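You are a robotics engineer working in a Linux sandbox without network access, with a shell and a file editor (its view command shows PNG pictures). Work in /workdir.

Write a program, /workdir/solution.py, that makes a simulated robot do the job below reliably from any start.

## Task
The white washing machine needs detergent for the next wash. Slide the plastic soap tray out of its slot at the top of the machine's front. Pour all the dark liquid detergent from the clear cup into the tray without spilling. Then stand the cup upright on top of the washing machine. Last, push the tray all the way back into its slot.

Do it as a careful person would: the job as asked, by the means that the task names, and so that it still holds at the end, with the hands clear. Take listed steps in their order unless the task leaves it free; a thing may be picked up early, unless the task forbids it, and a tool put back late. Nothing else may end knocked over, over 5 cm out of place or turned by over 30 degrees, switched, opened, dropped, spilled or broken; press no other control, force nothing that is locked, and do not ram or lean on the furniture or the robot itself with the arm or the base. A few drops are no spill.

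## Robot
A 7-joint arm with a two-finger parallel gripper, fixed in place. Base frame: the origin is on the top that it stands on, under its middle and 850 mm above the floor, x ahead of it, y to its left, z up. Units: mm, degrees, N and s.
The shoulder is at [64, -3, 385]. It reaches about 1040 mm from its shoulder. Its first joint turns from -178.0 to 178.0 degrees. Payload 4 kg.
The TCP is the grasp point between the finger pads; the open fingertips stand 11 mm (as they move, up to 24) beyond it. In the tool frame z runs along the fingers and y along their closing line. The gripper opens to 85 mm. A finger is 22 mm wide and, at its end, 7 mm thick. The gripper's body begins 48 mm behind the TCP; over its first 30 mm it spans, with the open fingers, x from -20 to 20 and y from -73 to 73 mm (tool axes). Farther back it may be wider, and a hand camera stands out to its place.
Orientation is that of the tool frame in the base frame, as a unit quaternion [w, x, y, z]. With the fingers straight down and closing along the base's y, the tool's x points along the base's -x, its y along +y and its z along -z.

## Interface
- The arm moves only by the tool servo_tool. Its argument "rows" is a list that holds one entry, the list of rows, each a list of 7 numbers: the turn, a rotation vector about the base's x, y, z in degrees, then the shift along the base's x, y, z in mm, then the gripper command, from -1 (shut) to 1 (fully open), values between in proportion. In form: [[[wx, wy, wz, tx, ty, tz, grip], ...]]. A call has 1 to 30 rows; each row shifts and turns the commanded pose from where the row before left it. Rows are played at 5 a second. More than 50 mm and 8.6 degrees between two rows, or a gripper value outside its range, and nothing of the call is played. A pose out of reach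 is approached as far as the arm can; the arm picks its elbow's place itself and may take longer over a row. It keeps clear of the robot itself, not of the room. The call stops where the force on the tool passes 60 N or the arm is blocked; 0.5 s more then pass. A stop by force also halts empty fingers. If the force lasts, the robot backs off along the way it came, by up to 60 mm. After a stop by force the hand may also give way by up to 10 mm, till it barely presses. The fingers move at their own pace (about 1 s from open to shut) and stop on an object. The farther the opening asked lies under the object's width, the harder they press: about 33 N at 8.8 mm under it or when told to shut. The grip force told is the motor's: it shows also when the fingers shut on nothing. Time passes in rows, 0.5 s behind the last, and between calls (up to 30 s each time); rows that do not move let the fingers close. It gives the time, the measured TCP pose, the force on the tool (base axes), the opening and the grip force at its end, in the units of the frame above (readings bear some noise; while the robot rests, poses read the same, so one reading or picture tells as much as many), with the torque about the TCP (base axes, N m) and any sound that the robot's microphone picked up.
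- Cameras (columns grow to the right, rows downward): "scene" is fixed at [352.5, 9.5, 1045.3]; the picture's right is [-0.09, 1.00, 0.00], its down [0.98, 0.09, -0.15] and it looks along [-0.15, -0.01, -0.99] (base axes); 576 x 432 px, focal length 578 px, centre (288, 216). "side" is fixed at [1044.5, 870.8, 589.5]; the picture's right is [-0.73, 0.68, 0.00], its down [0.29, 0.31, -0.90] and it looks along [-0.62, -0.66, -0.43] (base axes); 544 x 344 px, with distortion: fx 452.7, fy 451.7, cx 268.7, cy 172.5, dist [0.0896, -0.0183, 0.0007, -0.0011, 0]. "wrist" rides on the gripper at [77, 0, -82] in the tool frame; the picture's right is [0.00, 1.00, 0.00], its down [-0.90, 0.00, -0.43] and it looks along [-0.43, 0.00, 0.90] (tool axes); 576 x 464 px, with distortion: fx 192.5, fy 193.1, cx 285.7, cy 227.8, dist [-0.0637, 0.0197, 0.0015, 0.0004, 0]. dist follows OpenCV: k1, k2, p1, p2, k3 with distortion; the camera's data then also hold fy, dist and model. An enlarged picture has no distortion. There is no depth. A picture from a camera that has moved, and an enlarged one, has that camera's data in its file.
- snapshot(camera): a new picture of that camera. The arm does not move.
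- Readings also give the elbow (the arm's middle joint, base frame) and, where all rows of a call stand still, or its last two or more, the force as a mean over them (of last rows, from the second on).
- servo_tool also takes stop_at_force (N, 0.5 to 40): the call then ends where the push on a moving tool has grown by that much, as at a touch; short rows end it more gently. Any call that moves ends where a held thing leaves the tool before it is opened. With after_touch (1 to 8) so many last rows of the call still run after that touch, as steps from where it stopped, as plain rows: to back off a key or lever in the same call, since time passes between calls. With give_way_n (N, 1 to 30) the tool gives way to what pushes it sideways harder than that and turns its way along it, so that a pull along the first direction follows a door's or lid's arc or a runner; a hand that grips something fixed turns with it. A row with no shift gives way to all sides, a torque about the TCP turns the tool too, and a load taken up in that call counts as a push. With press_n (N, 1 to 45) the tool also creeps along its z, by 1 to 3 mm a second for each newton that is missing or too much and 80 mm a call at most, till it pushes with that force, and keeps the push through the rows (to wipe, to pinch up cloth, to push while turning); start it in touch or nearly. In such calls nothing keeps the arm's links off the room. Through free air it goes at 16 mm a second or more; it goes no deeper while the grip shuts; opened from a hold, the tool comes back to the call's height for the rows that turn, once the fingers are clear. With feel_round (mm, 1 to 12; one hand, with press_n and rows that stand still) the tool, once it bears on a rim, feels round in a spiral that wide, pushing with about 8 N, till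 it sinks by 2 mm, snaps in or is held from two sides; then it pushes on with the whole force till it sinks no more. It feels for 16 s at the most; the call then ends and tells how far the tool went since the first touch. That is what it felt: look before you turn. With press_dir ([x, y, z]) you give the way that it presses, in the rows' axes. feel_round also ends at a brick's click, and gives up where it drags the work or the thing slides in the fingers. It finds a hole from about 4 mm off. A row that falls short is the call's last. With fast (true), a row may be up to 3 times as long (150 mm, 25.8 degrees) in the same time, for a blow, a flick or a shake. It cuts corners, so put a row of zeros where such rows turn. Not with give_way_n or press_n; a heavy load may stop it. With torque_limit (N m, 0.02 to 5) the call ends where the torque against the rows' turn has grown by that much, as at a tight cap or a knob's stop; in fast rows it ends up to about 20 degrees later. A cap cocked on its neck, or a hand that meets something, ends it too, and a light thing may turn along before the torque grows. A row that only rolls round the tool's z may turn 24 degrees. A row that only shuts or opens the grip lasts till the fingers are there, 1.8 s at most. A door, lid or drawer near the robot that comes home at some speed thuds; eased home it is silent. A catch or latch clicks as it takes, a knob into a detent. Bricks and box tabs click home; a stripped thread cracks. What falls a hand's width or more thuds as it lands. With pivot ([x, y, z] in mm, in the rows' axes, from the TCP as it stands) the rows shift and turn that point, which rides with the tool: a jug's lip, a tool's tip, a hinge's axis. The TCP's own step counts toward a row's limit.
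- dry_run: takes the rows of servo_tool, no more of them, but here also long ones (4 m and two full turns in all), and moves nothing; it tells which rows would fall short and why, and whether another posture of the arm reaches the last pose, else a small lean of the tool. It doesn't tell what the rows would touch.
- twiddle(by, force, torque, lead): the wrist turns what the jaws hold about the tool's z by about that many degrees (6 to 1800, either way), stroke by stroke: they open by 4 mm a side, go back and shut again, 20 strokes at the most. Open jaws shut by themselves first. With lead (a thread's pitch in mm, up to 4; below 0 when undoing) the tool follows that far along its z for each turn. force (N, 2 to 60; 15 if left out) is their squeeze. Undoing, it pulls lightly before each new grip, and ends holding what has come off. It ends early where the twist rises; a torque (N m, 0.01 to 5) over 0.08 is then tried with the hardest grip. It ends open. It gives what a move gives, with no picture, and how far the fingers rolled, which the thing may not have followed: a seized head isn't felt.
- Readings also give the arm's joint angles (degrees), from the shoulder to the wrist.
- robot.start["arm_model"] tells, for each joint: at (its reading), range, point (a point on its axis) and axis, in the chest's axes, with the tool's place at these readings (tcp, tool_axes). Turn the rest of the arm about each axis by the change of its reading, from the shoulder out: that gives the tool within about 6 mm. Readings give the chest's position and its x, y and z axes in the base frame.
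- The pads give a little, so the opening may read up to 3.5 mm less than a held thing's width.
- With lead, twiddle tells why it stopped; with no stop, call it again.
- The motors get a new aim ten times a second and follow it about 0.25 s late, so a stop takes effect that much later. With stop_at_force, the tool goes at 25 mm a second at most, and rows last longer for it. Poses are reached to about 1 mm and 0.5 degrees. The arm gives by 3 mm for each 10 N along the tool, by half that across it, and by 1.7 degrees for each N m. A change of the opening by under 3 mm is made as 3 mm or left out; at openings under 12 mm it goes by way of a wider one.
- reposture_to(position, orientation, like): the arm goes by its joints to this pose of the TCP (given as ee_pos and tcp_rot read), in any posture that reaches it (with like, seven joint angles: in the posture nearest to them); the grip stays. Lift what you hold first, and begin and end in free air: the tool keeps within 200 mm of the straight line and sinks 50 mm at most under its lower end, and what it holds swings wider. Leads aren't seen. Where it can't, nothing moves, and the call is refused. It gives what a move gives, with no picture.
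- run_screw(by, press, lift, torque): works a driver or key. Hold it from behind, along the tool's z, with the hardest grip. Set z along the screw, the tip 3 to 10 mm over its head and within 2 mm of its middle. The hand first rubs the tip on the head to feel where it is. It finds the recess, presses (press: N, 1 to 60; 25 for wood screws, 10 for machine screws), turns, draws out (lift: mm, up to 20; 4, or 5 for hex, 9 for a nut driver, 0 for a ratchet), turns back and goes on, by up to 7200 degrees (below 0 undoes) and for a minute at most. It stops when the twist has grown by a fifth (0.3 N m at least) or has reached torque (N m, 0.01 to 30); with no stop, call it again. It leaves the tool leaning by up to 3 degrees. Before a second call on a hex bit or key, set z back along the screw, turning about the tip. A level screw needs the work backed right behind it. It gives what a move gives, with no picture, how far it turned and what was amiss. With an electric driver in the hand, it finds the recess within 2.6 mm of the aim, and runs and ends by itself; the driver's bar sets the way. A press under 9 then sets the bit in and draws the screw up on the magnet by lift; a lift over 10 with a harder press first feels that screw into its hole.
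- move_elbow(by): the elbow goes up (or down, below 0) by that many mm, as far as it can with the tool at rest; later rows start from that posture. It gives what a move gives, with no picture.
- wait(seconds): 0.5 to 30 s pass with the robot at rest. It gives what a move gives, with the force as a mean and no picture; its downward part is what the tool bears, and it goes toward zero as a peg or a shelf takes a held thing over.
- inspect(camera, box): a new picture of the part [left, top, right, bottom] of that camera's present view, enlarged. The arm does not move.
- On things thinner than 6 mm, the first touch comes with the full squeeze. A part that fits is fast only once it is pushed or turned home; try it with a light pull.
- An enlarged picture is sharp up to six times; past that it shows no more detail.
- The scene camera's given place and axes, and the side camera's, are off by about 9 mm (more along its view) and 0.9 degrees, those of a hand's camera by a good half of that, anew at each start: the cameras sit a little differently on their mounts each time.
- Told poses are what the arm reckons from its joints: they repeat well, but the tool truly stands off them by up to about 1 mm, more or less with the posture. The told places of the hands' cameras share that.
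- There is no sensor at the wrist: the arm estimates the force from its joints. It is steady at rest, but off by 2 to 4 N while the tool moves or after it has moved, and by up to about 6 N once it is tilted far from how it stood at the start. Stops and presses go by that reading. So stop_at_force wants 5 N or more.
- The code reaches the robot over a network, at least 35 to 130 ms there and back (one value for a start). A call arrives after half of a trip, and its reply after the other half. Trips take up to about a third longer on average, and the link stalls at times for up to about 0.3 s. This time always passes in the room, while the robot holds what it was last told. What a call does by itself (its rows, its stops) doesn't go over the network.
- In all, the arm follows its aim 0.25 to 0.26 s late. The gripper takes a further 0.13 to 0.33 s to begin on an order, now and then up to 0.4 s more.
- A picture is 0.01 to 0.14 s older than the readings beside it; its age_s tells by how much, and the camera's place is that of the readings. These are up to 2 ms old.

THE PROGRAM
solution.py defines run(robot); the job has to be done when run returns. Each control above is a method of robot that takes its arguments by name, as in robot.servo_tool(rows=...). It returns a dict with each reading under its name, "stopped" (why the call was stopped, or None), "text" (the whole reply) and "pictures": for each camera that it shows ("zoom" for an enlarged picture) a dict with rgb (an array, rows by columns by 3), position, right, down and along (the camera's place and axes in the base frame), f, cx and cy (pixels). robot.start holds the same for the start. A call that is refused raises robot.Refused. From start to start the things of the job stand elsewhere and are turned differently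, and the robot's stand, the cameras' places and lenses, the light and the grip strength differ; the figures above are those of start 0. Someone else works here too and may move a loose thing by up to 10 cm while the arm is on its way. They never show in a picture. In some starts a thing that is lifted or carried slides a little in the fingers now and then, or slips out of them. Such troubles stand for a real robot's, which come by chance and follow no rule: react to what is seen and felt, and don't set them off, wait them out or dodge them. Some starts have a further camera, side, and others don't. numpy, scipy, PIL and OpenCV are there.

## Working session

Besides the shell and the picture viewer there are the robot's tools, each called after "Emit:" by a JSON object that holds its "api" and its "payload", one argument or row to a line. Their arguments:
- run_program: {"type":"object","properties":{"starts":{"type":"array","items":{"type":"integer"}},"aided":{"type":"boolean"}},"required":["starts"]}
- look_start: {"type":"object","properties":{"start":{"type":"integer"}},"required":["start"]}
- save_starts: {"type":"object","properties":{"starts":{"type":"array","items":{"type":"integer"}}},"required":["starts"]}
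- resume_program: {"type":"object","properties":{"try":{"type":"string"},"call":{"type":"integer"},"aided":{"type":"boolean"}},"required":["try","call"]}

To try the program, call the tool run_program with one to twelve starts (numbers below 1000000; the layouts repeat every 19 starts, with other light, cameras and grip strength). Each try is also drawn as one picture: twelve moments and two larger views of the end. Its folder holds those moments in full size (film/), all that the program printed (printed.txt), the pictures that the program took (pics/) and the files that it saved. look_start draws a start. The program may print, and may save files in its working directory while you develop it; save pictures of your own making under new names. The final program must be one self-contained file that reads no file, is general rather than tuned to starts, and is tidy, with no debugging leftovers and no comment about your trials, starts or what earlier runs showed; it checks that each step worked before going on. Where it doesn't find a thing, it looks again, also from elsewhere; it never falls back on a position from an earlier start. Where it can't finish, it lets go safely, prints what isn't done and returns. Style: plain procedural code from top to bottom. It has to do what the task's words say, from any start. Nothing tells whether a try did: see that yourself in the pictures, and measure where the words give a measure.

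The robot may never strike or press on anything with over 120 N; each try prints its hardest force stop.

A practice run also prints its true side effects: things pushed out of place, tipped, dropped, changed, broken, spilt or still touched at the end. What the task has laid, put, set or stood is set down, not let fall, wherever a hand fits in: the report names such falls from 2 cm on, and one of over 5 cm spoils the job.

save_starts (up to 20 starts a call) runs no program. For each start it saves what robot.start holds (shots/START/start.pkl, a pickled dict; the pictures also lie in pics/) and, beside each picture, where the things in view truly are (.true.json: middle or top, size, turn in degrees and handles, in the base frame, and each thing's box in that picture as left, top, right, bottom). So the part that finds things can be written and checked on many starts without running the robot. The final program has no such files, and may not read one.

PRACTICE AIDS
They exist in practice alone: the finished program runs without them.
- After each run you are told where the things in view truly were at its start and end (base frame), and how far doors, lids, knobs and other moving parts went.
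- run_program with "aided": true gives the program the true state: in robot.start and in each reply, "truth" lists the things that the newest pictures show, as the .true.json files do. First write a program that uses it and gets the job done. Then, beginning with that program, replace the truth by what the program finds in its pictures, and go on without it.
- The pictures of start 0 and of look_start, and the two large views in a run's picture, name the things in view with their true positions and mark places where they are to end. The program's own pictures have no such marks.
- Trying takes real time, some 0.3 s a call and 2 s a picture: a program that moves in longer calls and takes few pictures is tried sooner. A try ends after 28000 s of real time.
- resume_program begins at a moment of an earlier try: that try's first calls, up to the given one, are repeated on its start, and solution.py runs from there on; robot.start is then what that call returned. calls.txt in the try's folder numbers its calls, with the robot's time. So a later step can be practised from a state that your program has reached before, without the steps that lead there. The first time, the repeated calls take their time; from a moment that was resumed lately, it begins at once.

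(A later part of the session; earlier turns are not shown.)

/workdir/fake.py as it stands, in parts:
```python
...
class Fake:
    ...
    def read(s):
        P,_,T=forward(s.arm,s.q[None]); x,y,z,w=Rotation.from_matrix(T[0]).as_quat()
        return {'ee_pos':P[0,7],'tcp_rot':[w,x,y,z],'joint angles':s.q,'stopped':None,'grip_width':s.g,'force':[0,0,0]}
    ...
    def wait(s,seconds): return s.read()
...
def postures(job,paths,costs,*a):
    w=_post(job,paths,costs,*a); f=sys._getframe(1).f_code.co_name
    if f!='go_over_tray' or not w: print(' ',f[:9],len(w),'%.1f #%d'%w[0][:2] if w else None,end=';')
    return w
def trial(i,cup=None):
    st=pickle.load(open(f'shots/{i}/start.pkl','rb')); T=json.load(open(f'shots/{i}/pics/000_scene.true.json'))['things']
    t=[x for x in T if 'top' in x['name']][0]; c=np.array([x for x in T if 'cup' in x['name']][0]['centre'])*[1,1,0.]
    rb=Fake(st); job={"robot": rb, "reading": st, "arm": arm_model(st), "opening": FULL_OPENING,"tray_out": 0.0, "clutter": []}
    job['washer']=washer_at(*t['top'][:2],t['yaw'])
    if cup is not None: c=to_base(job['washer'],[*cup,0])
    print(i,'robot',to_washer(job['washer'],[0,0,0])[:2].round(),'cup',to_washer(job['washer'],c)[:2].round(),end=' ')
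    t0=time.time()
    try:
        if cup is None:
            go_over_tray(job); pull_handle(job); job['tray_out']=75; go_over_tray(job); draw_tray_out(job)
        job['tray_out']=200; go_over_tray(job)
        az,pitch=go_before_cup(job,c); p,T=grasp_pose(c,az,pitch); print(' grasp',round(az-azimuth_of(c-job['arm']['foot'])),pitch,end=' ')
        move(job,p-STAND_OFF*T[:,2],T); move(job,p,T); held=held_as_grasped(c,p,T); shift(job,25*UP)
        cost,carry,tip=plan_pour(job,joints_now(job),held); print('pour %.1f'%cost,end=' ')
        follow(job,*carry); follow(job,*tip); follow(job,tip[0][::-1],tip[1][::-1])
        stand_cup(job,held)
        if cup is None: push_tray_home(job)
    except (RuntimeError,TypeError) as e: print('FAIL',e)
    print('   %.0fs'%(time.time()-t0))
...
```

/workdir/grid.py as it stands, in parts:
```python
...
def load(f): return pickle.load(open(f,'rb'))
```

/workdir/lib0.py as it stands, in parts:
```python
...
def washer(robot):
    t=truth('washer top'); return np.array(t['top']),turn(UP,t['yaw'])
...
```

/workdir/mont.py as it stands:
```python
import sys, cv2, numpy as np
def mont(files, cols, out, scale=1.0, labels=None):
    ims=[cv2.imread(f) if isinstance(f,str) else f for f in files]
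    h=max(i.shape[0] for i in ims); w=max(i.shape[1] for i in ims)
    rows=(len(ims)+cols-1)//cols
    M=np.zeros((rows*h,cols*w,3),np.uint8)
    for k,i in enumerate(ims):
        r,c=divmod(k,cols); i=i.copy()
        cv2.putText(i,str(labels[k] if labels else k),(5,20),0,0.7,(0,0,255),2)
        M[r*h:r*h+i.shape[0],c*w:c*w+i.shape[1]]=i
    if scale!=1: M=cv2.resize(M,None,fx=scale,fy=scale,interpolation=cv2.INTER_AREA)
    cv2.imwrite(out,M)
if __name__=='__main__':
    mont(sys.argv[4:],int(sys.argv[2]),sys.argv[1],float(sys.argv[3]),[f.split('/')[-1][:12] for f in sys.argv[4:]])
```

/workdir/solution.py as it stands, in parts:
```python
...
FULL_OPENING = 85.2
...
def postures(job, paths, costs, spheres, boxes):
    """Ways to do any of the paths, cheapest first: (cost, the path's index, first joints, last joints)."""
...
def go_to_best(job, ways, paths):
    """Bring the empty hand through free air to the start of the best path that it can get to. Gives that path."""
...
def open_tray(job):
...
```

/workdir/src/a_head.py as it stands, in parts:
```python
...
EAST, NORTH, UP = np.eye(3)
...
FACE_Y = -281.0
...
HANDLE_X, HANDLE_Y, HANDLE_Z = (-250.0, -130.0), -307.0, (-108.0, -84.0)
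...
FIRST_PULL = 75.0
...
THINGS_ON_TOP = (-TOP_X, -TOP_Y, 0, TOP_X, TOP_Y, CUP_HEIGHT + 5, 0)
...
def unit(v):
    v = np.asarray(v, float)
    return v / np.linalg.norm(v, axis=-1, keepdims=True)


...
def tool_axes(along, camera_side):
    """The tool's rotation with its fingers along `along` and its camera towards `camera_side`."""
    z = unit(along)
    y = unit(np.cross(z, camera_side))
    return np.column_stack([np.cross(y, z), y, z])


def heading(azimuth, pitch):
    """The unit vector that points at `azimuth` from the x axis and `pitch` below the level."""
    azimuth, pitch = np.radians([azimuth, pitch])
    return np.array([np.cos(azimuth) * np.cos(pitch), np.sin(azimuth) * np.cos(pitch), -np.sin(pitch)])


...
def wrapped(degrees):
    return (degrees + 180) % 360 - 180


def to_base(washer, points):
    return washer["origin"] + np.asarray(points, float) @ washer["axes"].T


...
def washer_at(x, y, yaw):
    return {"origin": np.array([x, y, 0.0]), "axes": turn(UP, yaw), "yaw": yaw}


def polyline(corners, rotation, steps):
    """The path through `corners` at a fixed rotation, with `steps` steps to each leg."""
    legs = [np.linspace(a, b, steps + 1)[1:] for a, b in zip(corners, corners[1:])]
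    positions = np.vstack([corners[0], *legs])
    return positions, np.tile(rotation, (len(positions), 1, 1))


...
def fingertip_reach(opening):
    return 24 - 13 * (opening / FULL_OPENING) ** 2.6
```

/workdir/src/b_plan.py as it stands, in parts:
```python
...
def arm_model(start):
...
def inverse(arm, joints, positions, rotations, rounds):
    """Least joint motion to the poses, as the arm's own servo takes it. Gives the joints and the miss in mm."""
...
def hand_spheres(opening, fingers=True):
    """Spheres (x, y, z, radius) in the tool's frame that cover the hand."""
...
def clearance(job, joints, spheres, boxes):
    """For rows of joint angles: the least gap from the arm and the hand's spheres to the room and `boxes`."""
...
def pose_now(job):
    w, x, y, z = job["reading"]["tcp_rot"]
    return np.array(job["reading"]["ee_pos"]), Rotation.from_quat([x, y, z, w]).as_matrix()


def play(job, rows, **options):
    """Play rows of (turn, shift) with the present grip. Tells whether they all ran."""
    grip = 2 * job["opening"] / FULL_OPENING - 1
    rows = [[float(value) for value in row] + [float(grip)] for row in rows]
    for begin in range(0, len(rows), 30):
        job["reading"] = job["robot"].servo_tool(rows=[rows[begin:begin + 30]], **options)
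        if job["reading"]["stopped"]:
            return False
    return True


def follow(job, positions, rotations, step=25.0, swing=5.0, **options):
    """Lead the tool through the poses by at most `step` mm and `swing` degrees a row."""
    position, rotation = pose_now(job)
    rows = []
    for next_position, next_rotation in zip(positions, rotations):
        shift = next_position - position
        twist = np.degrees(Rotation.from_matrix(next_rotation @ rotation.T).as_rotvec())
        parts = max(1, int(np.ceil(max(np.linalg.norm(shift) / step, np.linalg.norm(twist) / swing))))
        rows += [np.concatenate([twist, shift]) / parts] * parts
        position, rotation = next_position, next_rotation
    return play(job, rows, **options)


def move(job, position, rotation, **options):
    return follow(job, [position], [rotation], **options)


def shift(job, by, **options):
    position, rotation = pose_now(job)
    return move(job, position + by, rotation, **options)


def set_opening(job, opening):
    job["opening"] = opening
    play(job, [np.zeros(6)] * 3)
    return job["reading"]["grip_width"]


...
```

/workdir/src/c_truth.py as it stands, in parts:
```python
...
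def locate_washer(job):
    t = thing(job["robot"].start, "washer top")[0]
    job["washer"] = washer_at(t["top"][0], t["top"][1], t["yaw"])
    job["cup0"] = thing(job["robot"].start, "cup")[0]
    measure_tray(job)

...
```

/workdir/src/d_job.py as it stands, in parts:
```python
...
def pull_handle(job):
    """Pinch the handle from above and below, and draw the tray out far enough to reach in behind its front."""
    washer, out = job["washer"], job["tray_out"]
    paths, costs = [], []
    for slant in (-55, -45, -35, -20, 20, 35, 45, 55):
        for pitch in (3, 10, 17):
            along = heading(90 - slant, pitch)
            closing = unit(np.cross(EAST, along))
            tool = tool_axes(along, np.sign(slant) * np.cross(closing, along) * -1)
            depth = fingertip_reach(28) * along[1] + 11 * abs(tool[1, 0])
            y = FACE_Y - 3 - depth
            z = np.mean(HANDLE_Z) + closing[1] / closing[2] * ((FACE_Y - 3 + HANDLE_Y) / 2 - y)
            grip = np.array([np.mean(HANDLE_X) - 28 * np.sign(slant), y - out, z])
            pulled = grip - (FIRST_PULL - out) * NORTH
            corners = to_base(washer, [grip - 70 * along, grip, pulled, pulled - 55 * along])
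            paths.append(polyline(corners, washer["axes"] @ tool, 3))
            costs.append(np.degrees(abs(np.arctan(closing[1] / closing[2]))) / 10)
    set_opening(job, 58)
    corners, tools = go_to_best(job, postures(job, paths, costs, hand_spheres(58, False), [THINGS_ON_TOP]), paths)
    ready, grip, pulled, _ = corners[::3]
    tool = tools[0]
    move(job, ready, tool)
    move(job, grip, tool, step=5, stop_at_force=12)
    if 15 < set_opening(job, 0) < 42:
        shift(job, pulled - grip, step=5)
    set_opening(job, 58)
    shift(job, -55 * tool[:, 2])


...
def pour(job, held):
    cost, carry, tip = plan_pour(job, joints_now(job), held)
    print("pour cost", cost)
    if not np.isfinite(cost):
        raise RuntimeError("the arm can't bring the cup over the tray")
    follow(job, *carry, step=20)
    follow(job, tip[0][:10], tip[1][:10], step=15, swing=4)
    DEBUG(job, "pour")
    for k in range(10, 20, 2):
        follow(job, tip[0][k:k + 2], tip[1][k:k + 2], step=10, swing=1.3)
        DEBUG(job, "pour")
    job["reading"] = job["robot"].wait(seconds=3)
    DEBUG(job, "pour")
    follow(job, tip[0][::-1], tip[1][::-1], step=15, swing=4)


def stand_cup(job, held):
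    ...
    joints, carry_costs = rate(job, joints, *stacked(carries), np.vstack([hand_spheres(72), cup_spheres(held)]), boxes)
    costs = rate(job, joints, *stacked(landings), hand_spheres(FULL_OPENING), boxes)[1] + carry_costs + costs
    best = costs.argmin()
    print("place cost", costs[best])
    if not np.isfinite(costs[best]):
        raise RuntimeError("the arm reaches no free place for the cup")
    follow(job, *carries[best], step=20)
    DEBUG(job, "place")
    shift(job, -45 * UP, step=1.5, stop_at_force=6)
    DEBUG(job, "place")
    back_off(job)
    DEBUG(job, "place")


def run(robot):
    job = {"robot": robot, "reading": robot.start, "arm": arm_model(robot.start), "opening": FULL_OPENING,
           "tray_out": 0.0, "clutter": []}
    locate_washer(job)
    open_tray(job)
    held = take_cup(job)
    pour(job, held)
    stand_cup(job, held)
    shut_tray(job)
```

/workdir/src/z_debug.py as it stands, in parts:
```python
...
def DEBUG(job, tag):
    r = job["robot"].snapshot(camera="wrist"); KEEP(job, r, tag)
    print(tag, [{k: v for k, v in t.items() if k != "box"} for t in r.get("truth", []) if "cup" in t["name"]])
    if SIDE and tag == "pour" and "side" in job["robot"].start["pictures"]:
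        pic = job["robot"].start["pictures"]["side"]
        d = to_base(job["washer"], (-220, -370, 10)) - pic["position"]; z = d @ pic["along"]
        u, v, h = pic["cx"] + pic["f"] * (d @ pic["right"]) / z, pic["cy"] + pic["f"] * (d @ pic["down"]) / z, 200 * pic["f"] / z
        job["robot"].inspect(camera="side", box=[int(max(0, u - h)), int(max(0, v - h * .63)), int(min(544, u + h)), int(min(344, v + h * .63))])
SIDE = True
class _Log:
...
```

```bash
cd /workdir; grep -v "repos p" runs/007_start7/printed.txt | cut -c1-190 | sed 's/ q\[[^]]*\]//; s/.size.: \[80.0, 78.0, 95.0\], //; s/.name.: .blending cup., //' | head -64; ls runs/007_start7/pics/*.png | sed 's/.*\///' | tr '\n' ' '
```

```text
  16.0 go_over_tray/set_opening servo p[530.1, -69.9, 175.2] F[-1.3, 1.3, -0.9] w85.2/0.0   
tray out 0.0
  18.1 pull_handle/set_opening servo p[530.1, -70.0, 175.2] F[-1.2, 1.2, -0.8] w58.4/0.0   
  28.7 open_tray/pull_handle servo p[453.0, -201.1, -81.8] F[-3.0, 4.4, -0.9] w58.4/0.0   
  32.1 open_tray/pull_handle servo p[501.6, -152.4, -92.6] F[-4.2, 0.4, -2.3] w58.4/0.1   
  34.1 pull_handle/set_opening servo p[502.3, -152.2, -91.2] F[-3.4, 0.8, 0.8] w28.3/22.6   
  37.8 open_tray/pull_handle servo p[502.3, -224.5, -91.2] F[-2.0, 7.2, 2.1] w27.9/22.6   
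  40.0 pull_handle/set_opening servo p[502.4, -224.8, -91.3] F[-2.7, 4.3, -2.1] w58.4/0.0   
  41.4 open_tray/pull_handle servo p[464.1, -265.5, -82.6] F[-3.9, 4.0, -0.6] w58.4/0.1   
  53.3 go_over_tray/set_opening servo p[530.5, -69.9, 174.6] F[0.2, -0.2, 0.2] w85.2/0.0   
tray out 71.8
  55.8 draw_tray_out/set_opening servo p[530.5, -69.8, 174.6] F[0.3, -0.2, 0.2] w0.0/18.8   
  61.1 open_tray/draw_tray_out servo p[487.5, -188.0, 48.1] F[0.4, 0.7, -0.8] w0.0/18.7   
  65.5 open_tray/draw_tray_out servo p[487.2, -147.1, -33.8] F[-0.1, 0.7, 0.0] w0.0/19.0   
  70.5 open_tray/draw_tray_out servo p[487.6, -252.8, -33.3] F[-1.2, 4.9, 1.6] w0.0/18.3   
  74.8 open_tray/draw_tray_out servo p[487.6, -287.4, -33.2] F[0.3, 1.7, -0.9] w0.0/18.5 stopped in row 19: the force on the tool changed by as much as was as
  76.0 open_tray/draw_tray_out servo p[487.4, -274.3, -33.7] F[0.1, -0.4, -0.9] w0.0/18.2   
  77.5 open_tray/draw_tray_out servo p[487.6, -312.5, 47.7] F[-0.1, 0.5, -2.3] w0.0/18.4   
  84.0 go_over_tray/set_opening servo p[529.9, -105.7, 174.9] F[-0.9, 0.4, -1.2] w85.2/0.0   
tray out 199.9
  86.1 go_before_cup/set_opening servo p[529.9, -105.6, 174.9] F[-0.9, 0.5, -1.1] w85.2/0.0   
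  96.0 run/take_cup servo p[529.0, -0.0, 96.6] F[-2.4, 2.9, -0.1] w85.2/0.0   
  98.9 run/take_cup servo p[558.5, 41.8, 80.0] F[-3.5, 1.4, -0.3] w85.2/0.1   
 102.1 run/take_cup servo p[589.4, 84.0, 59.6] F[-3.1, 2.7, -0.1] w85.2/0.1   
 104.5 take_cup/set_opening servo p[590.3, 83.9, 60.1] F[-3.5, 1.1, 2.3] w72.0/22.4   
 106.2 run/take_cup servo p[590.2, 83.7, 84.3] F[-2.9, 3.7, -4.6] w72.0/21.4   
pour cost 0.5102734438597112
 112.3 run/pour servo p[487.8, -215.1, 129.8] F[-3.5, 5.1, -2.9] w72.0/22.2   
 117.5 run/pour servo p[430.2, -239.3, 45.5] F[-0.3, 0.3, -1.3] w72.0/21.7   
pour [{'centre': [426.0, -242.0, 32.0], 'yaw': 65.0, 'tilt': 46, 'foot_top_z': [-40.0, 105.0]}]
 120.7 run/pour servo p[433.3, -236.1, 39.1] F[-1.2, 0.8, -1.0] w71.6/20.7   
pour [{'centre': [427.0, -239.0, 26.0], 'yaw': 71.0, 'tilt': 60, 'foot_top_z': [-44.0, 97.0]}]
 124.2 run/pour servo p[441.4, -234.8, 27.8] F[-0.8, 0.5, -0.8] w71.6/20.3   
pour [{'centre': [432.0, -239.0, 17.0], 'yaw': 89.0, 'tilt': 75, 'foot_top_z': [-47.0, 81.0]}]
 127.4 run/pour servo p[450.0, -230.3, 24.1] F[-0.4, -0.4, 0.2] w71.6/19.9   
pour [{'centre': [439.0, -236.0, 16.0], 'yaw': 114.0, 'tilt': 90, 'foot_top_z': [-38.0, 70.0]}]
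 130.9 run/pour servo p[461.2, -226.0, 28.9] F[-0.1, 0.7, -1.5] w71.6/20.2   
pour [{'centre': [449.0, -232.0, 25.0], 'yaw': 140.0, 'tilt': 106, 'foot_top_z': [-40.0, 90.0]}]
 134.1 run/pour servo p[474.5, -219.2, 32.3] F[-0.9, -0.1, -1.4] w71.6/19.6   
pour [{'centre': [462.0, -226.0, 32.0], 'yaw': 155.0, 'tilt': 121, 'foot_top_z': [-39.0, 103.0]}]
 137.9 run/pour wait p[475.2, -218.5, 32.2] F[-1.0, 0.0, -0.4] w71.6/20.3   
pour [{'centre': [462.0, -225.0, 32.0], 'yaw': 155.0, 'tilt': 121, 'foot_top_z': [-39.0, 103.0]}]
 144.8 run/pour servo p[435.9, -237.0, 45.4] F[-3.0, 3.6, -0.8] w71.6/20.1   
 147.8 run/pour servo p[465.2, -225.0, 131.0] F[-3.8, 1.8, 0.3] w71.6/20.4   
place cost 0.2178084301529019
 154.7 run/stand_cup servo p[691.3, 1.9, 129.7] F[-2.9, 2.2, -1.7] w71.2/19.1   
 158.3 run/stand_cup servo p[746.8, 153.8, 90.4] F[-2.2, 3.9, -0.8] w71.2/19.3   
place [{'centre': [755.0, 154.0, 79.0], 'yaw': 40.0, 'tilt': 1, 'foot_top_z': [30.0, 127.0]}]
 163.7 run/stand_cup servo p[747.1, 153.5, 59.7] F[-2.6, 3.0, 1.6] w71.2/19.0 stopped in row 24: the force on the tool changed by as much as was ask  
place [{'centre': [755.0, 154.0, 48.0], 'yaw': 40.0, 'tilt': 1, 'foot_top_z': [0.0, 96.0]}]
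 165.4 back_off/set_opening servo p[746.6, 153.6, 59.6] F[-1.8, 3.8, 1.3] w85.2/0.1   
 169.0 stand_cup/back_off servo p[682.2, 138.9, 185.2] F[-1.8, 4.3, -1.3] w85.2/0.0   
place [{'centre': [754.0, 155.0, 48.0], 'yaw': 40.0, 'tilt': 0, 'foot_top_z': [0.0, 95.0]}]
 171.6 push_tray_home/set_opening servo p[682.2, 138.6, 185.2] F[-1.9, 4.1, -1.4] w0.0/16.1   
 183.5 shut_tray/push_tray_home servo p[524.1, -374.1, 31.9] F[1.4, 1.7, -1.6] w0.0/16.4   
 187.1 shut_tray/push_tray_home servo p[523.8, -373.2, -39.2] F[-1.0, 1.6, 1.2] w0.0/16.0   
 193.7 shut_tray/push_tray_home servo p[523.8, -223.4, -38.5] F[-0.9, -0.8, -0.6] w0.0/15.4   
 196.7 shut_tray/push_tray_home servo p[523.7, -163.4, -38.7] F[0.6, -1.8, -1.5] w0.0/16.1   
 201.3 shut_tray/push_tray_home servo p[523.1, -146.1, -37.8] F[-5.3, -23.7, 0.9] w0.0/15.8  {'heard': 'click'} 
 202.7 shut_tray/push_tray_home servo p[523.4, -163.1, -38.6] F[-0.6, 2.4, -1.0] w0.0/16.4   
 203.9 shut_tray/push_tray_home servo p[523.4, -163.2, 31.4] F[-1.1, 2.0, -2.1] w0.0/15.5   
 211.4 go_over_tray/set_opening servo p[530.1, -169.7, 174.9] F[-0.2, 0.3, -1.1] w85.2/0.1   
tray out 0.0
000_scene.png 000_side.png 000_wrist.png 008_wrist.png 009_zoom.png 032_wrist.png 049_wrist.png 050_scene.png 056_wrist.png 058_wrist.png 061_wrist.png 063_wrist.png 070_wrist.png 071_zoom.png 074_wrist.png 075_zoom.png 077_wrist.png 078_zoom.png 081_wrist.png 082_zoom.png 084_wrist.png 085_zoom.png 087_wrist.png 089_zoom.png 091_wrist.png 092_zoom.png 099_wrist.png 102_wrist.png 105_wrist.png 125_wrist.png 
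```

```bash
cd /workdir; P=runs/007_start7/pics; python3 mont.py v/a.png 4 0.8 $P/0{74,77,81,91}_wrist.png $P/0{75,78,82,92}_zoom.png $P/{058,063,099,125}_wrist.png
```

```text
(no output)
```

View /workdir/v/a.png

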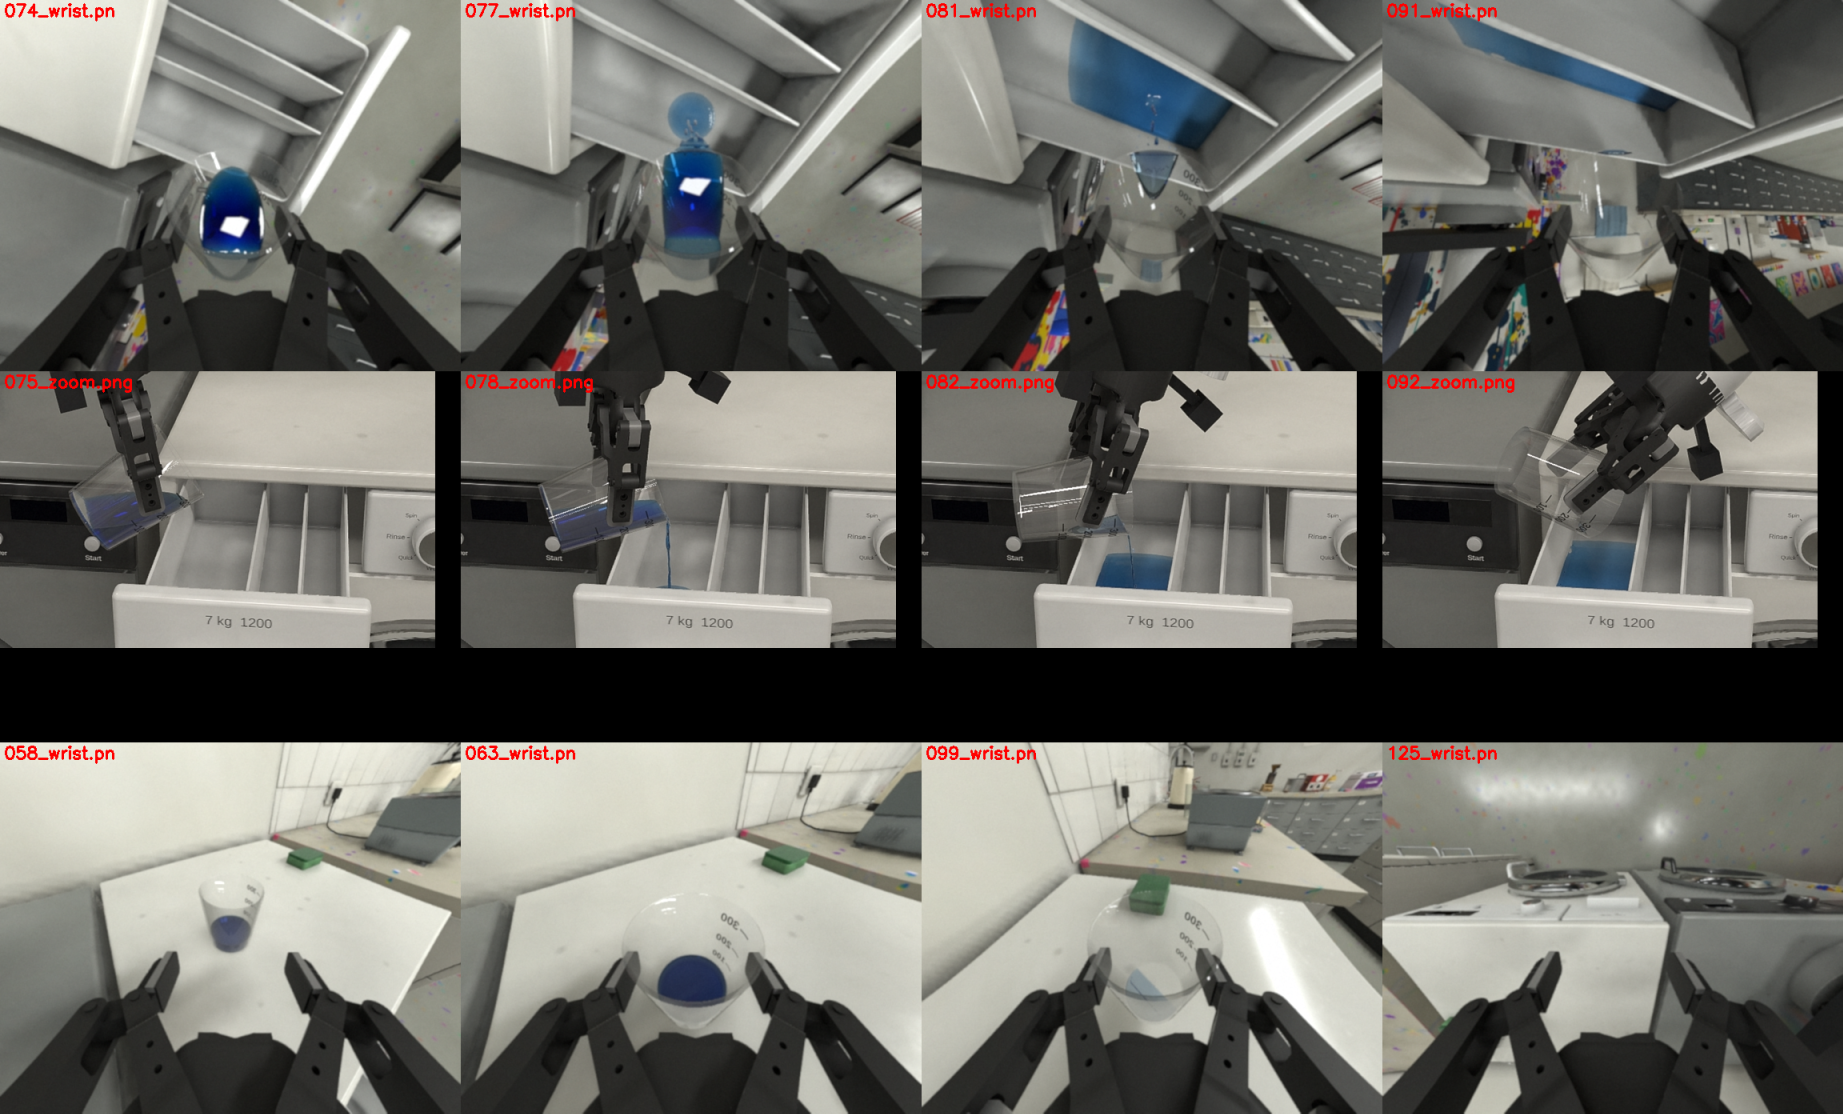

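```bash
cd /workdir; python3 - <<'E'
import re
p='src/b_plan.py'; s=open(p).read()
s=s.replace('''        if job["reading"]["stopped"]:
            return False
    return True


def follow''','''        if job["reading"]["stopped"]:
            job["aim"] = pose_now(job)
            return False
    return True


def follow''')
s=s.replace('''    position, rotation = pose_now(job)
    rows = []''','''    position, rotation = job["aim"]
    rows = []''')
s=s.replace('''        position, rotation = next_position, next_rotation
    return play''','''        position, rotation = next_position, next_rotation
    job["aim"] = position, rotation
    return play''')
s=s.replace('''    position, rotation = pose_now(job)
    return move(job, position + by''','''    position, rotation = job["aim"]
    return move(job, position + by''')
s=s.replace('''                if job["reading"]["stopped"]:
                    raise RuntimeError("the arm met''','''                job["aim"] = pose_now(job)
                if job["reading"]["stopped"]:
                    raise RuntimeError("the arm met''')
open(p,'w').write(s)
p='src/d_job.py'; s=open(p).read()
a=s.index('    for slant in (-55'); b=s.index('    set_opening(job, 58)\n    corners')
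s=s[:a]+'''    for slant in range(-55, 56, 10):
        for pitch in (3, 10, 17, 24, 31):
            along = heading(90 - slant, pitch)
            closing = unit(np.cross(EAST, along))
            for camera_side in (-1, 1):
                tool = tool_axes(along, camera_side * np.cross(closing, along))
                y = FACE_Y - 3 - fingertip_reach(28) * along[1] - 11 * abs(tool[1, 0])
                z = np.mean(HANDLE_Z) + closing[1] / closing[2] * ((FACE_Y - 3 + HANDLE_Y) / 2 - y)
                grip = np.array([np.mean(HANDLE_X) - 0.6 * slant, y - out, z])
                pulled = grip - (FIRST_PULL - out) * NORTH
                corners = to_base(washer, [grip - 55 * along, grip, pulled, pulled - 40 * along])
                paths.append(polyline(corners, washer["axes"] @ tool, 3))
                costs.append(np.degrees(np.arctan(closing[1] / closing[2])) / 8)
'''+s[b:]
s=s.replace('shift(job, -55 * tool[:, 2])','shift(job, -40 * tool[:, 2])')
s=s.replace('''    locate_washer(job)
''','''    job["aim"] = pose_now(job)
    locate_washer(job)
''')
s=s.replace("job[\"robot\"].wait(seconds=3)","job[\"robot\"].wait(seconds=10)")
s=s.replace('''    for k in range(10, 20, 2):
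        follow(job, tip[0][k:k + 2], tip[1][k:k + 2], step=10, swing=1.3)
        DEBUG(job, "pour")''','''    follow(job, tip[0][10:], tip[1][10:], step=10, swing=1.3)''')
s=s.replace('''    follow(job, *carry, step=20)
''','''    DEBUG(job, "lift")
    follow(job, *carry, step=20)
    DEBUG(job, "carried")
''').replace('''step=15, swing=4)
    DEBUG(job, "pour")''','step=15, swing=4)').replace('''stop_at_force=6)
    DEBUG(job, "place")''','stop_at_force=6)')
open(p,'w').write(s)
s=open('fake.py').read()
s=s.replace("    job['washer']=","    job['aim']=pose_now(job); job['washer']=")
s=s.replace("'%.1f #%d'%w[0][:2] if w else None","'%.1f(%.1f) #%d'%(w[0][0],costs[w[0][1]],w[0][1]) if w else None")
open('fake.py','w').write(s)
E
sed -i 's/^SIDE = True/SIDE = False/' src/z_debug.py
python3 fake.py 0 1 3 5 11 18 | grep -v push
```

```text
0 robot [ 180. -105.] cup [-260.  161.]   pull_hand 300 3.2(1.8) #13;  draw_tray 74 2.3(0.6) #5;  go_before 203 2.6(1.9) #15; grasp -45 20 pour 0.5 place cost 0.6677777777777778
1 robot [-670. -105.] cup [  -8. -147.]   pull_hand 344 3.0(1.8) #102;  draw_tray 54 2.3(0.6) #5;  go_before 388 2.5(1.9) #33; grasp 30 20 pour 0.6 place cost 0.36777777777777776
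3 robot [-720.  -55.] cup [-217. -111.]   pull_hand 153 3.9(1.8) #102;  draw_tray 36 2.3(0.6) #5;  go_before 211 2.7(2.0) #36; grasp 60 20 pour 1.0 place cost 0.2177777777777778
5 robot [-720.  -55.] cup [-197. -223.]   pull_hand 75 5.7(2.9) #104;  draw_tray 36 2.5(0.6) #5;  go_before 280 2.7(1.9) #33; grasp 45 20 pour 1.1 place cost 0.2818554174503785
11 robot [ 180. -105.] cup [-149.   -9.]   pull_hand 1 6.6(2.1) #3;FAIL the arm has no clear way to where it must work
   1s
18 robot [-720. -105.] cup [ 175. -138.]   pull_hand 190 3.5(1.8) #102;  draw_tray 36 2.3(0.6) #5;  go_before 321 2.2(1.7) #24; grasp 15 20 pour 0.3 place cost 0.25140943518236847
```

```bash
cd /workdir; cat > t11.py <<'E'
exec(open('fake.py').read().split("if __name__")[0])
np.set_printoptions(precision=0,suppress=True,linewidth=200)
st=pickle.load(open('shots/11/start.pkl','rb'))
job={"reading": st, "arm": arm_model(st),'washer':washer_at(202,53,-135)}
arm=job['arm']; W=job['washer']; rng=np.random.default_rng(0)
for slant in range(-55,26,10):
  for pitch in (3,17,31,45):
    along = heading(90 - slant, pitch); closing = unit(np.cross(EAST, along))
    tool = W['axes']@tool_axes(along, -np.sign(slant)*np.cross(closing, along))
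    out=''
    for o in (0,50):
        p=to_base(W,[-190-.6*slant,-307-o,-92]); n=300
        q,m=inverse(arm,rng.uniform(-120,120,(n,7)),np.tile(p,(n,1)),np.tile(tool,(n,1,1)),50); q=wrapped(q)
        free=np.minimum(q-arm['range'][:,0],arm['range'][:,1]-q).min(1); gap=clearance(job,q,hand_spheres(58,False),[THINGS_ON_TOP])
        sc=np.where(m<1,np.minimum(free*1.5,gap),-999); i=sc.argmax()
        out+=f' | {sc[i]:.0f} free {free[i]:.0f} gap {gap[i]:.0f} {q[i]}' if sc[i]>-30 else ' | -'
    if out!=' | - | -': print(slant,pitch,'phi %.0f'%np.degrees(np.arctan(closing[1]/closing[2])),out)
E
python3 t11.py
```

```text
-55 3 phi 5  | 12 free 8 gap 14 [ -29. -118. -141.   63. -166.  -70.  117.] | 8 free 6 gap 14 [ -30. -120. -131.   52.    6.   78.  -54.]
-55 17 phi 28  | 4 free 15 gap 4 [ -24. -111. -135.   79.   -1.   51.  -69.] | 21 free 14 gap 24 [ -26. -112. -130.   69.   -5.   59.  -64.]
-55 31 phi 46  | -9 free 28 gap -9 [ -33.  -98. -145.   92.   16.   33.  -91.] | 27 free 18 gap 30 [ -23. -108. -124.   82.  -28.   45.  -56.]
-55 45 phi 60  | -19 free 21 gap -19 [ -23. -105. -121.  102.  -67.   35.  -23.] | 31 free 27 gap 31 [  90.   96.  -44.   93.  101.   90. -136.]
-45 3 phi 4  | 2 free 3 gap 2 [153. 123.  56.  55. -11.  81. -47.] | -7 free -5 gap -7 [ -34. -131.  -95.   38.  -32.   96.  -38.]
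-45 17 phi 23  | 12 free 8 gap 12 [ -26. -118. -120.   70.  -24.   65.  -48.] | 14 free 9 gap 14 [ -30. -117. -118.   58.  -21.   73.  -50.]
-45 31 phi 40  | -2 free 25 gap -2 [  98.   98.  -34.   84.   88.   92. -122.] | 17 free 12 gap 17 [158. 114.  68.  76. -44.  63. -42.]
-45 45 phi 55  | -13 free 35 gap -13 [ 91.  91. -34.  95. -89. -79.  48.] | 37 free 28 gap 37 [  90.   96.  -44.   86.   94.   89. -125.]
-35 3 phi 4  | -9 free -6 gap -7 [ 105.  122.  -45.   40.  -80. -123.  101.] | -
-35 17 phi 20  | 6 free 4 gap 9 [ -86. -111.  137.   62.   95.  113.  -99.] | 2 free 2 gap 2 [103. 114. -48.  46.  96. 115. -89.]
-35 31 phi 36  | 4 free 6 gap 4 [ -28. -120. -103.   75.  -54.   71.  -30.] | 18 free 14 gap 18 [  96.  104.  -45.   64.  -91. -103.   75.]
-35 45 phi 51  | -9 free 38 gap -9 [  93.   88.  -29.   89. -101.  -74.   60.] | 40 free 27 gap 40 [ 89.  96. -46.  79. -91. -90.  65.]
-25 3 phi 3  | -15 free -10 gap -14 [ 106.  127.  -61.   21.  -66. -127.  113.] | -
-25 17 phi 19  | 9 free 6 gap 11 [ 99. 111. -39.  49.  82. 111. -90.] | -3 free -1 gap -3 [ 104.  117.  -53.   31.  -83. -118.  101.]
-25 31 phi 34  | 9 free 9 gap 9 [  87.  107.  -52.   67.   92.  108. -104.] | 17 free 14 gap 17 [ 97. 104. -44.  54.  82. 103. -96.]
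-25 45 phi 48  | -5 free 41 gap -5 [ 100.   85.  -14.   82.   57.   63. -103.] | 39 free 26 gap 42 [ 88.  97. -46.  71. -98. -91.  73.]
-15 17 phi 18  | 8 free 5 gap 8 [100. 112. -34.  36.  73. 112. -80.] | -
-15 31 phi 32  | 12 free 25 gap 12 [ 97.  98. -25.  58.  61.  92. -91.] | 17 free 11 gap 18 [ 96. 106. -44.  43.  77. 106. -87.]
-15 45 phi 46  | -2 free 39 gap -2 [ 95.  87. -18.  75.  54.  70. -96.] | 39 free 26 gap 42 [ 88.  97. -43.  63.  74.  91. -98.]
-5 17 phi 17  | 1 free 1 gap 1 [ 103.  116.  -21.   16. -124. -116.  113.] | -
-5 31 phi 31  | 13 free 14 gap 13 [ -93. -104.  140.   50. -109. -103.   93.] | 14 free 9 gap 14 [ 98. 107. -38.  30.  66. 108. -77.]
-5 45 phi 45  | -1 free 7 gap -1 [ -87.  -87.  168.   69. -136.  -70.   97.] | 37 free 28 gap 37 [  90.   95.  -36.   56. -119.  -89.   91.]
5 31 phi 31  | 13 free 13 gap 13 [ -93. -105.  144.   39. -118. -104.  -79.] | 5 free 3 gap 5 [102. 112. -11.   8.  37. 114. 117.]
5 45 phi 45  | -1 free 20 gap -1 [  76.  101.  -53.   60. -105.  -97.  -92.] | 39 free 26 gap 39 [ 89.  97. -34.  48.  54.  91.  99.]
15 31 phi 32  | 12 free 11 gap 12 [ 94. 106. -10.  25.  31. 106. 114.] | -
15 45 phi 46  | -2 free 3 gap -2 [ -85.  -90. -172.   55.   12.   76.  121.] | 37 free 24 gap 38 [  89.   97.  -25.   40. -139.  -93.  -73.]
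25 31 phi 34  | -4 free -2 gap 8 [ -90. -116.  133.    1.   67.  119.  123.] | -
25 45 phi 48  | -5 free 7 gap -5 [  91.   92.    1.   48. -168.  -83.  -59.] | 33 free 22 gap 37 [ 90.  98. -15.  32.  26.  95. 116.]
```

```bash
cd /workdir; cat > src/x_exp.py <<'E'

def _exp(robot):
    job = {"robot": robot, "reading": robot.start, "arm": arm_model(robot.start), "opening": FULL_OPENING, "tray_out": 0.0, "clutter": []}
    job["aim"] = pose_now(job)
    locate_washer(job); open_tray(job)
    washer=job["washer"]
    for slant,pitch in [(55,10),(45,17),(45,24),(35,31),(35,40)]:
        along = heading(90 - slant, pitch); closing = unit(np.cross(EAST, along))
        tool = tool_axes(along, -np.cross(closing, along))
        if tool[1,0]>0: tool=tool@np.diag([-1,-1,1])
        y = FACE_Y - 3 - fingertip_reach(28) * along[1] - 11 * abs(tool[1, 0])
        z = np.mean(HANDLE_Z) + closing[1] / closing[2] * ((FACE_Y - 3 + HANDLE_Y) / 2 - y)
        grip = np.array([np.mean(HANDLE_X) - 0.6 * slant, y - 200, z])
        paths=[polyline(to_base(washer,[grip-40*along,grip]),washer["axes"]@tool,3)]
        set_opening(job,58)
        try: c,t=go_to_best(job,postures(job,paths,[0],hand_spheres(58,False),[]),paths)
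        except RuntimeError as e: print("EXP",e); continue
        move(job,c[0],t[0]); move(job,c[-1],t[0],step=5,stop_at_force=12)
        f0=np.array(job["reading"]["force"]); p0=pose_now(job)[0]
        w=set_opening(job,0); out=[]
        print("EXP phi",np.degrees(np.arctan(closing[1]/closing[2])).round(),"w",w,job["reading"]["grip_force"],"dF",((job["reading"]["force"]-f0)@washer["axes"]).round(1),"dp",((pose_now(job)[0]-p0)@washer["axes"]).round(1))
        for i in range(12):
            shift(job,-4*washer["axes"][:,1],step=2)
            out.append((round(float((job["reading"]["force"]-f0)@washer["axes"][:,1])),round(float((pose_now(job)[0]-p0)@washer["axes"][:,1]))))
        print("EXP",out)
        set_opening(job,58); shift(job,-30*t[0][:,2]); job["aim"]=pose_now(job)
_run=_exp
E
cat src/{a_head,b_plan,c_truth,d_job,z_debug,x_exp}.py > solution.py
```

```text
(no output)
```

Emit:
{"api": "run_program", "payload": {
  "starts": [2],
  "aided": true
}}

```text
start 2: the program ran to its end; ended at 216 s after 134 calls; force stops 0; side effects: none; picture: runs/008_start2/film.png
truly, at the start (base frame, mm): apron washer soap drawer middle [408.0, 348.0, -80.0], slid to 0.0 (shut 0.0, open 200.0); blending cup middle [527.0, 506.0, 48.0], turned -69.0 degrees; apron washer top top [399.0, 619.0, 0.0], turned 45.0 degrees; apron dryer start button middle [354.0, 148.0, -89.0], slid to -0.0 (shut 0.0, open 2.0); apron dryer power button middle [280.0, 73.0, -89.0], slid to -0.0 (shut 0.0, open 2.0)
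truly, at the end (base frame, mm): apron washer soap drawer middle [550.0, 206.0, -80.0], slid to 200.0 (shut 0.0, open 200.0); blending cup middle [527.0, 506.0, 48.0], turned -69.0 degrees; apron washer top top [399.0, 619.0, 0.0], turned 45.0 degrees; apron dryer start button middle [354.0, 148.0, -89.0], slid to -0.0 (shut 0.0, open 2.0); apron washer program dial middle [601.0, 411.0, -73.0], turned to -0.0 degrees (shut 0.0, open 315.0); apron dryer power button middle [280.0, 73.0, -89.0], slid to -0.0 (shut 0.0, open 2.0)
truly, parts that move: apron washer soap drawer slides from 0 (shut) to 200 (open) mm: 0 at the start, 0 to 200 on the way, 200 at the end; apron dryer start button slides from 0 (shut) to 2 (open) mm: -0 at the start, -0 to -0 on the way, -0 at the end; apron dryer power button slides from 0 (shut) to 2 (open) mm: -0 at the start, -0 to -0 on the way, -0 at the end; apron washer program dial turns from 0 (shut) to 315 (open) degrees: -0 at the start, -0 to -0 on the way, -0 at the end; apron washer power button slides from 0 (shut) to 2 (open) mm: -0 at the start, -0 to -0 on the way, -0 at the end; apron washer start button slides from 0 (shut) to 2 (open) mm: -0 at the start, -0 to -0 on the way, -0 at the end; apron washer door turns from 0 (shut) to 130 (open) degrees: 0 at the start, 0 to 0 on the way, 0 at the end; apron dryer program dial turns from 0 (shut) to 315 (open) degrees: -0 at the start, -0 to -0 on the way, -0 at the end
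 F[-1.0, 2.0, -0.4] w58.3/0.1 q[-18, 107, 4, 18, 127, -93, -116]   
 191.9 _exp/set_opening servo p[642.4, 55.7, -75.2] F[-0.6, 1.1, -0.9] w58.3/0.0 q[-18, 107, 4, 18, 127, -93, -116]   
 194.2 _exp/go_to_best repos p[610.5, 85.1, -63.5] F[-1.6, -0.1, -0.1] w58.3/0.1 q[-15, 90, -1, 53, 134, -71, -102] dev 1   
 195.0 run/_exp servo p[609.5, 83.7, -64.5] F[-1.3, -0.2, -1.5] w58.3/0.0 q[-15, 90, -1, 53, 134, -71, -102]   
 197.1 run/_exp servo p[604.6, 114.3, -88.4] F[-1.0, -1.3, 0.9] w58.3/1.1 q[-13, 92, -3, 53, 133, -67, -102]   
 199.1 _exp/set_opening servo p[607.0, 111.7, -71.7] F[-8.8, -5.2, 29.6] w18.0/44.4 q[-13, 91, -3, 53, 134, -69, -102]   
EXP phi 46.0 w 18.0 44.4 dF [-8.3  2.8 28.7] dp [-0.1 -3.5 16.7]
 200.2 run/_exp servo p[608.0, 111.2, -71.0] F[-12.3, -4.4, 32.9] w15.1/43.4 q[-13, 92, -3, 52, 134, -70, -103]   
 201.4 run/_exp servo p[609.7, 110.5, -69.6] F[-13.6, -2.0, 35.3] w11.2/43.6 q[-13, 92, -3, 51, 134, -71, -104]   
 202.5 run/_exp servo p[611.5, 109.7, -68.3] F[-14.3, -0.5, 38.1] w6.8/43.3 q[-13, 92, -3, 50, 134, -72, -104]   
 203.7 run/_exp servo p[613.9, 108.1, -67.6] F[-14.3, 1.8, 37.7] w4.0/40.9 q[-13, 92, -2, 49, 134, -73, -104]   
 204.8 run/_exp servo p[616.8, 105.3, -67.4] F[-13.8, 0.5, 37.7] w4.0/41.0 q[-13, 93, -2, 48, 134, -74, -105]   
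 206.0 run/_exp servo p[619.2, 102.7, -67.5] F[-16.8, 0.4, 38.9] w4.0/41.1 q[-14, 93, -2, 46, 134, -74, -105]   
 207.1 run/_exp servo p[621.0, 101.3, -66.7] F[-16.3, 3.4, 36.8] w1.9/38.3 q[-14, 94, -2, 45, 134, -75, -106]   
 208.3 run/_exp servo p[622.3, 101.1, -66.1] F[-14.5, 4.8, 36.2] w0.0/35.4 q[-14, 94, -2, 44, 134, -77, -106]   
 209.3 run/_exp servo p[627.7, 90.3, -91.0] F[-1.6, 1.2, -1.5] w0.0/35.6 q[-14, 95, -1, 43, 134, -73, -106] stopped in row 3: the held thing left the tool; the commanded pose is   
 210.5 run/_exp servo p[630.2, 87.3, -90.8] F[-1.6, 1.2, -2.5] w0.0/34.9 q[-14, 96, -1, 42, 134, -74, -106]   
 211.7 run/_exp servo p[632.6, 84.8, -90.7] F[-0.1, 1.5, -3.3] w0.0/35.3 q[-14, 96, 0, 41, 134, -74, -106]   
 212.8 run/_exp servo p[635.6, 81.9, -90.8] F[-3.3, 0.5, -2.2] w0.0/35.1 q[-14, 97, 0, 40, 134, -75, -107]   
EXP [(6, -5), (8, -6), (10, -8), (12, -11), (10, -15), (12, -19), (14, -21), (14, -22), (2, -33), (2, -37), (1, -41), (3, -45)]
 214.7 _exp/set_opening servo p[635.5, 81.9, -91.1] F[-3.1, 0.6, -2.1] w58.3/0.0 q[-14, 97, 0, 40, 134, -75, -107]   
 215.8 run/_exp servo p[640.1, 59.8, -72.0] F[-1.4, 0.4, -2.4] w58.3/0.1 q[-15, 95, 1, 39, 134, -78, -107]
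```

```bash
cd /workdir; grep EXP runs/008*/printed.txt
```

```text
EXP phi 17.0 w 28.8 44.4 dF [-3.   0.1  2.1] dp [-0.3  0.7  2.6]
EXP [(5, -2), (10, -3), (12, -3), (18, -3), (22, -4), (27, -4), (31, -5), (38, -5), (42, -5), (44, -6), (45, -9), (45, -13)]
EXP phi 23.0 w 30.0 43.8 dF [-0.4 -0.1  6.7] dp [-0.4  1.1  3.5]
EXP [(3, -2), (6, -5), (8, -6), (13, -6), (19, -6), (26, -6), (33, -7), (35, -7), (38, -7), (41, -9), (42, -13), (2, -46)]
EXP phi 32.0 w 30.8 43.4 dF [-4.3  5.7 12.3] dp [0.5 0.8 5.7]
EXP [(7, -2), (8, -5), (9, -9), (13, -9), (18, -9), (23, -10), (28, -10), (32, -10), (35, -11), (36, -14), (3, -41), (4, -45)]
EXP phi 36.0 w 31.2 44.3 dF [-6.6  4.4 13.8] dp [-0.9  1.5  7.7]
EXP [(6, -2), (8, -5), (6, -9), (11, -9), (16, -9), (20, -10), (25, -10), (28, -10), (30, -11), (31, -12), (0, -41), (1, -45)]
EXP phi 46.0 w 18.0 44.4 dF [-8.3  2.8 28.7] dp [-0.1 -3.5 16.7]
EXP [(6, -5), (8, -6), (10, -8), (12, -11), (10, -15), (12, -19), (14, -21), (14, -22), (2, -33), (2, -37), (1, -41), (3, -45)]
```

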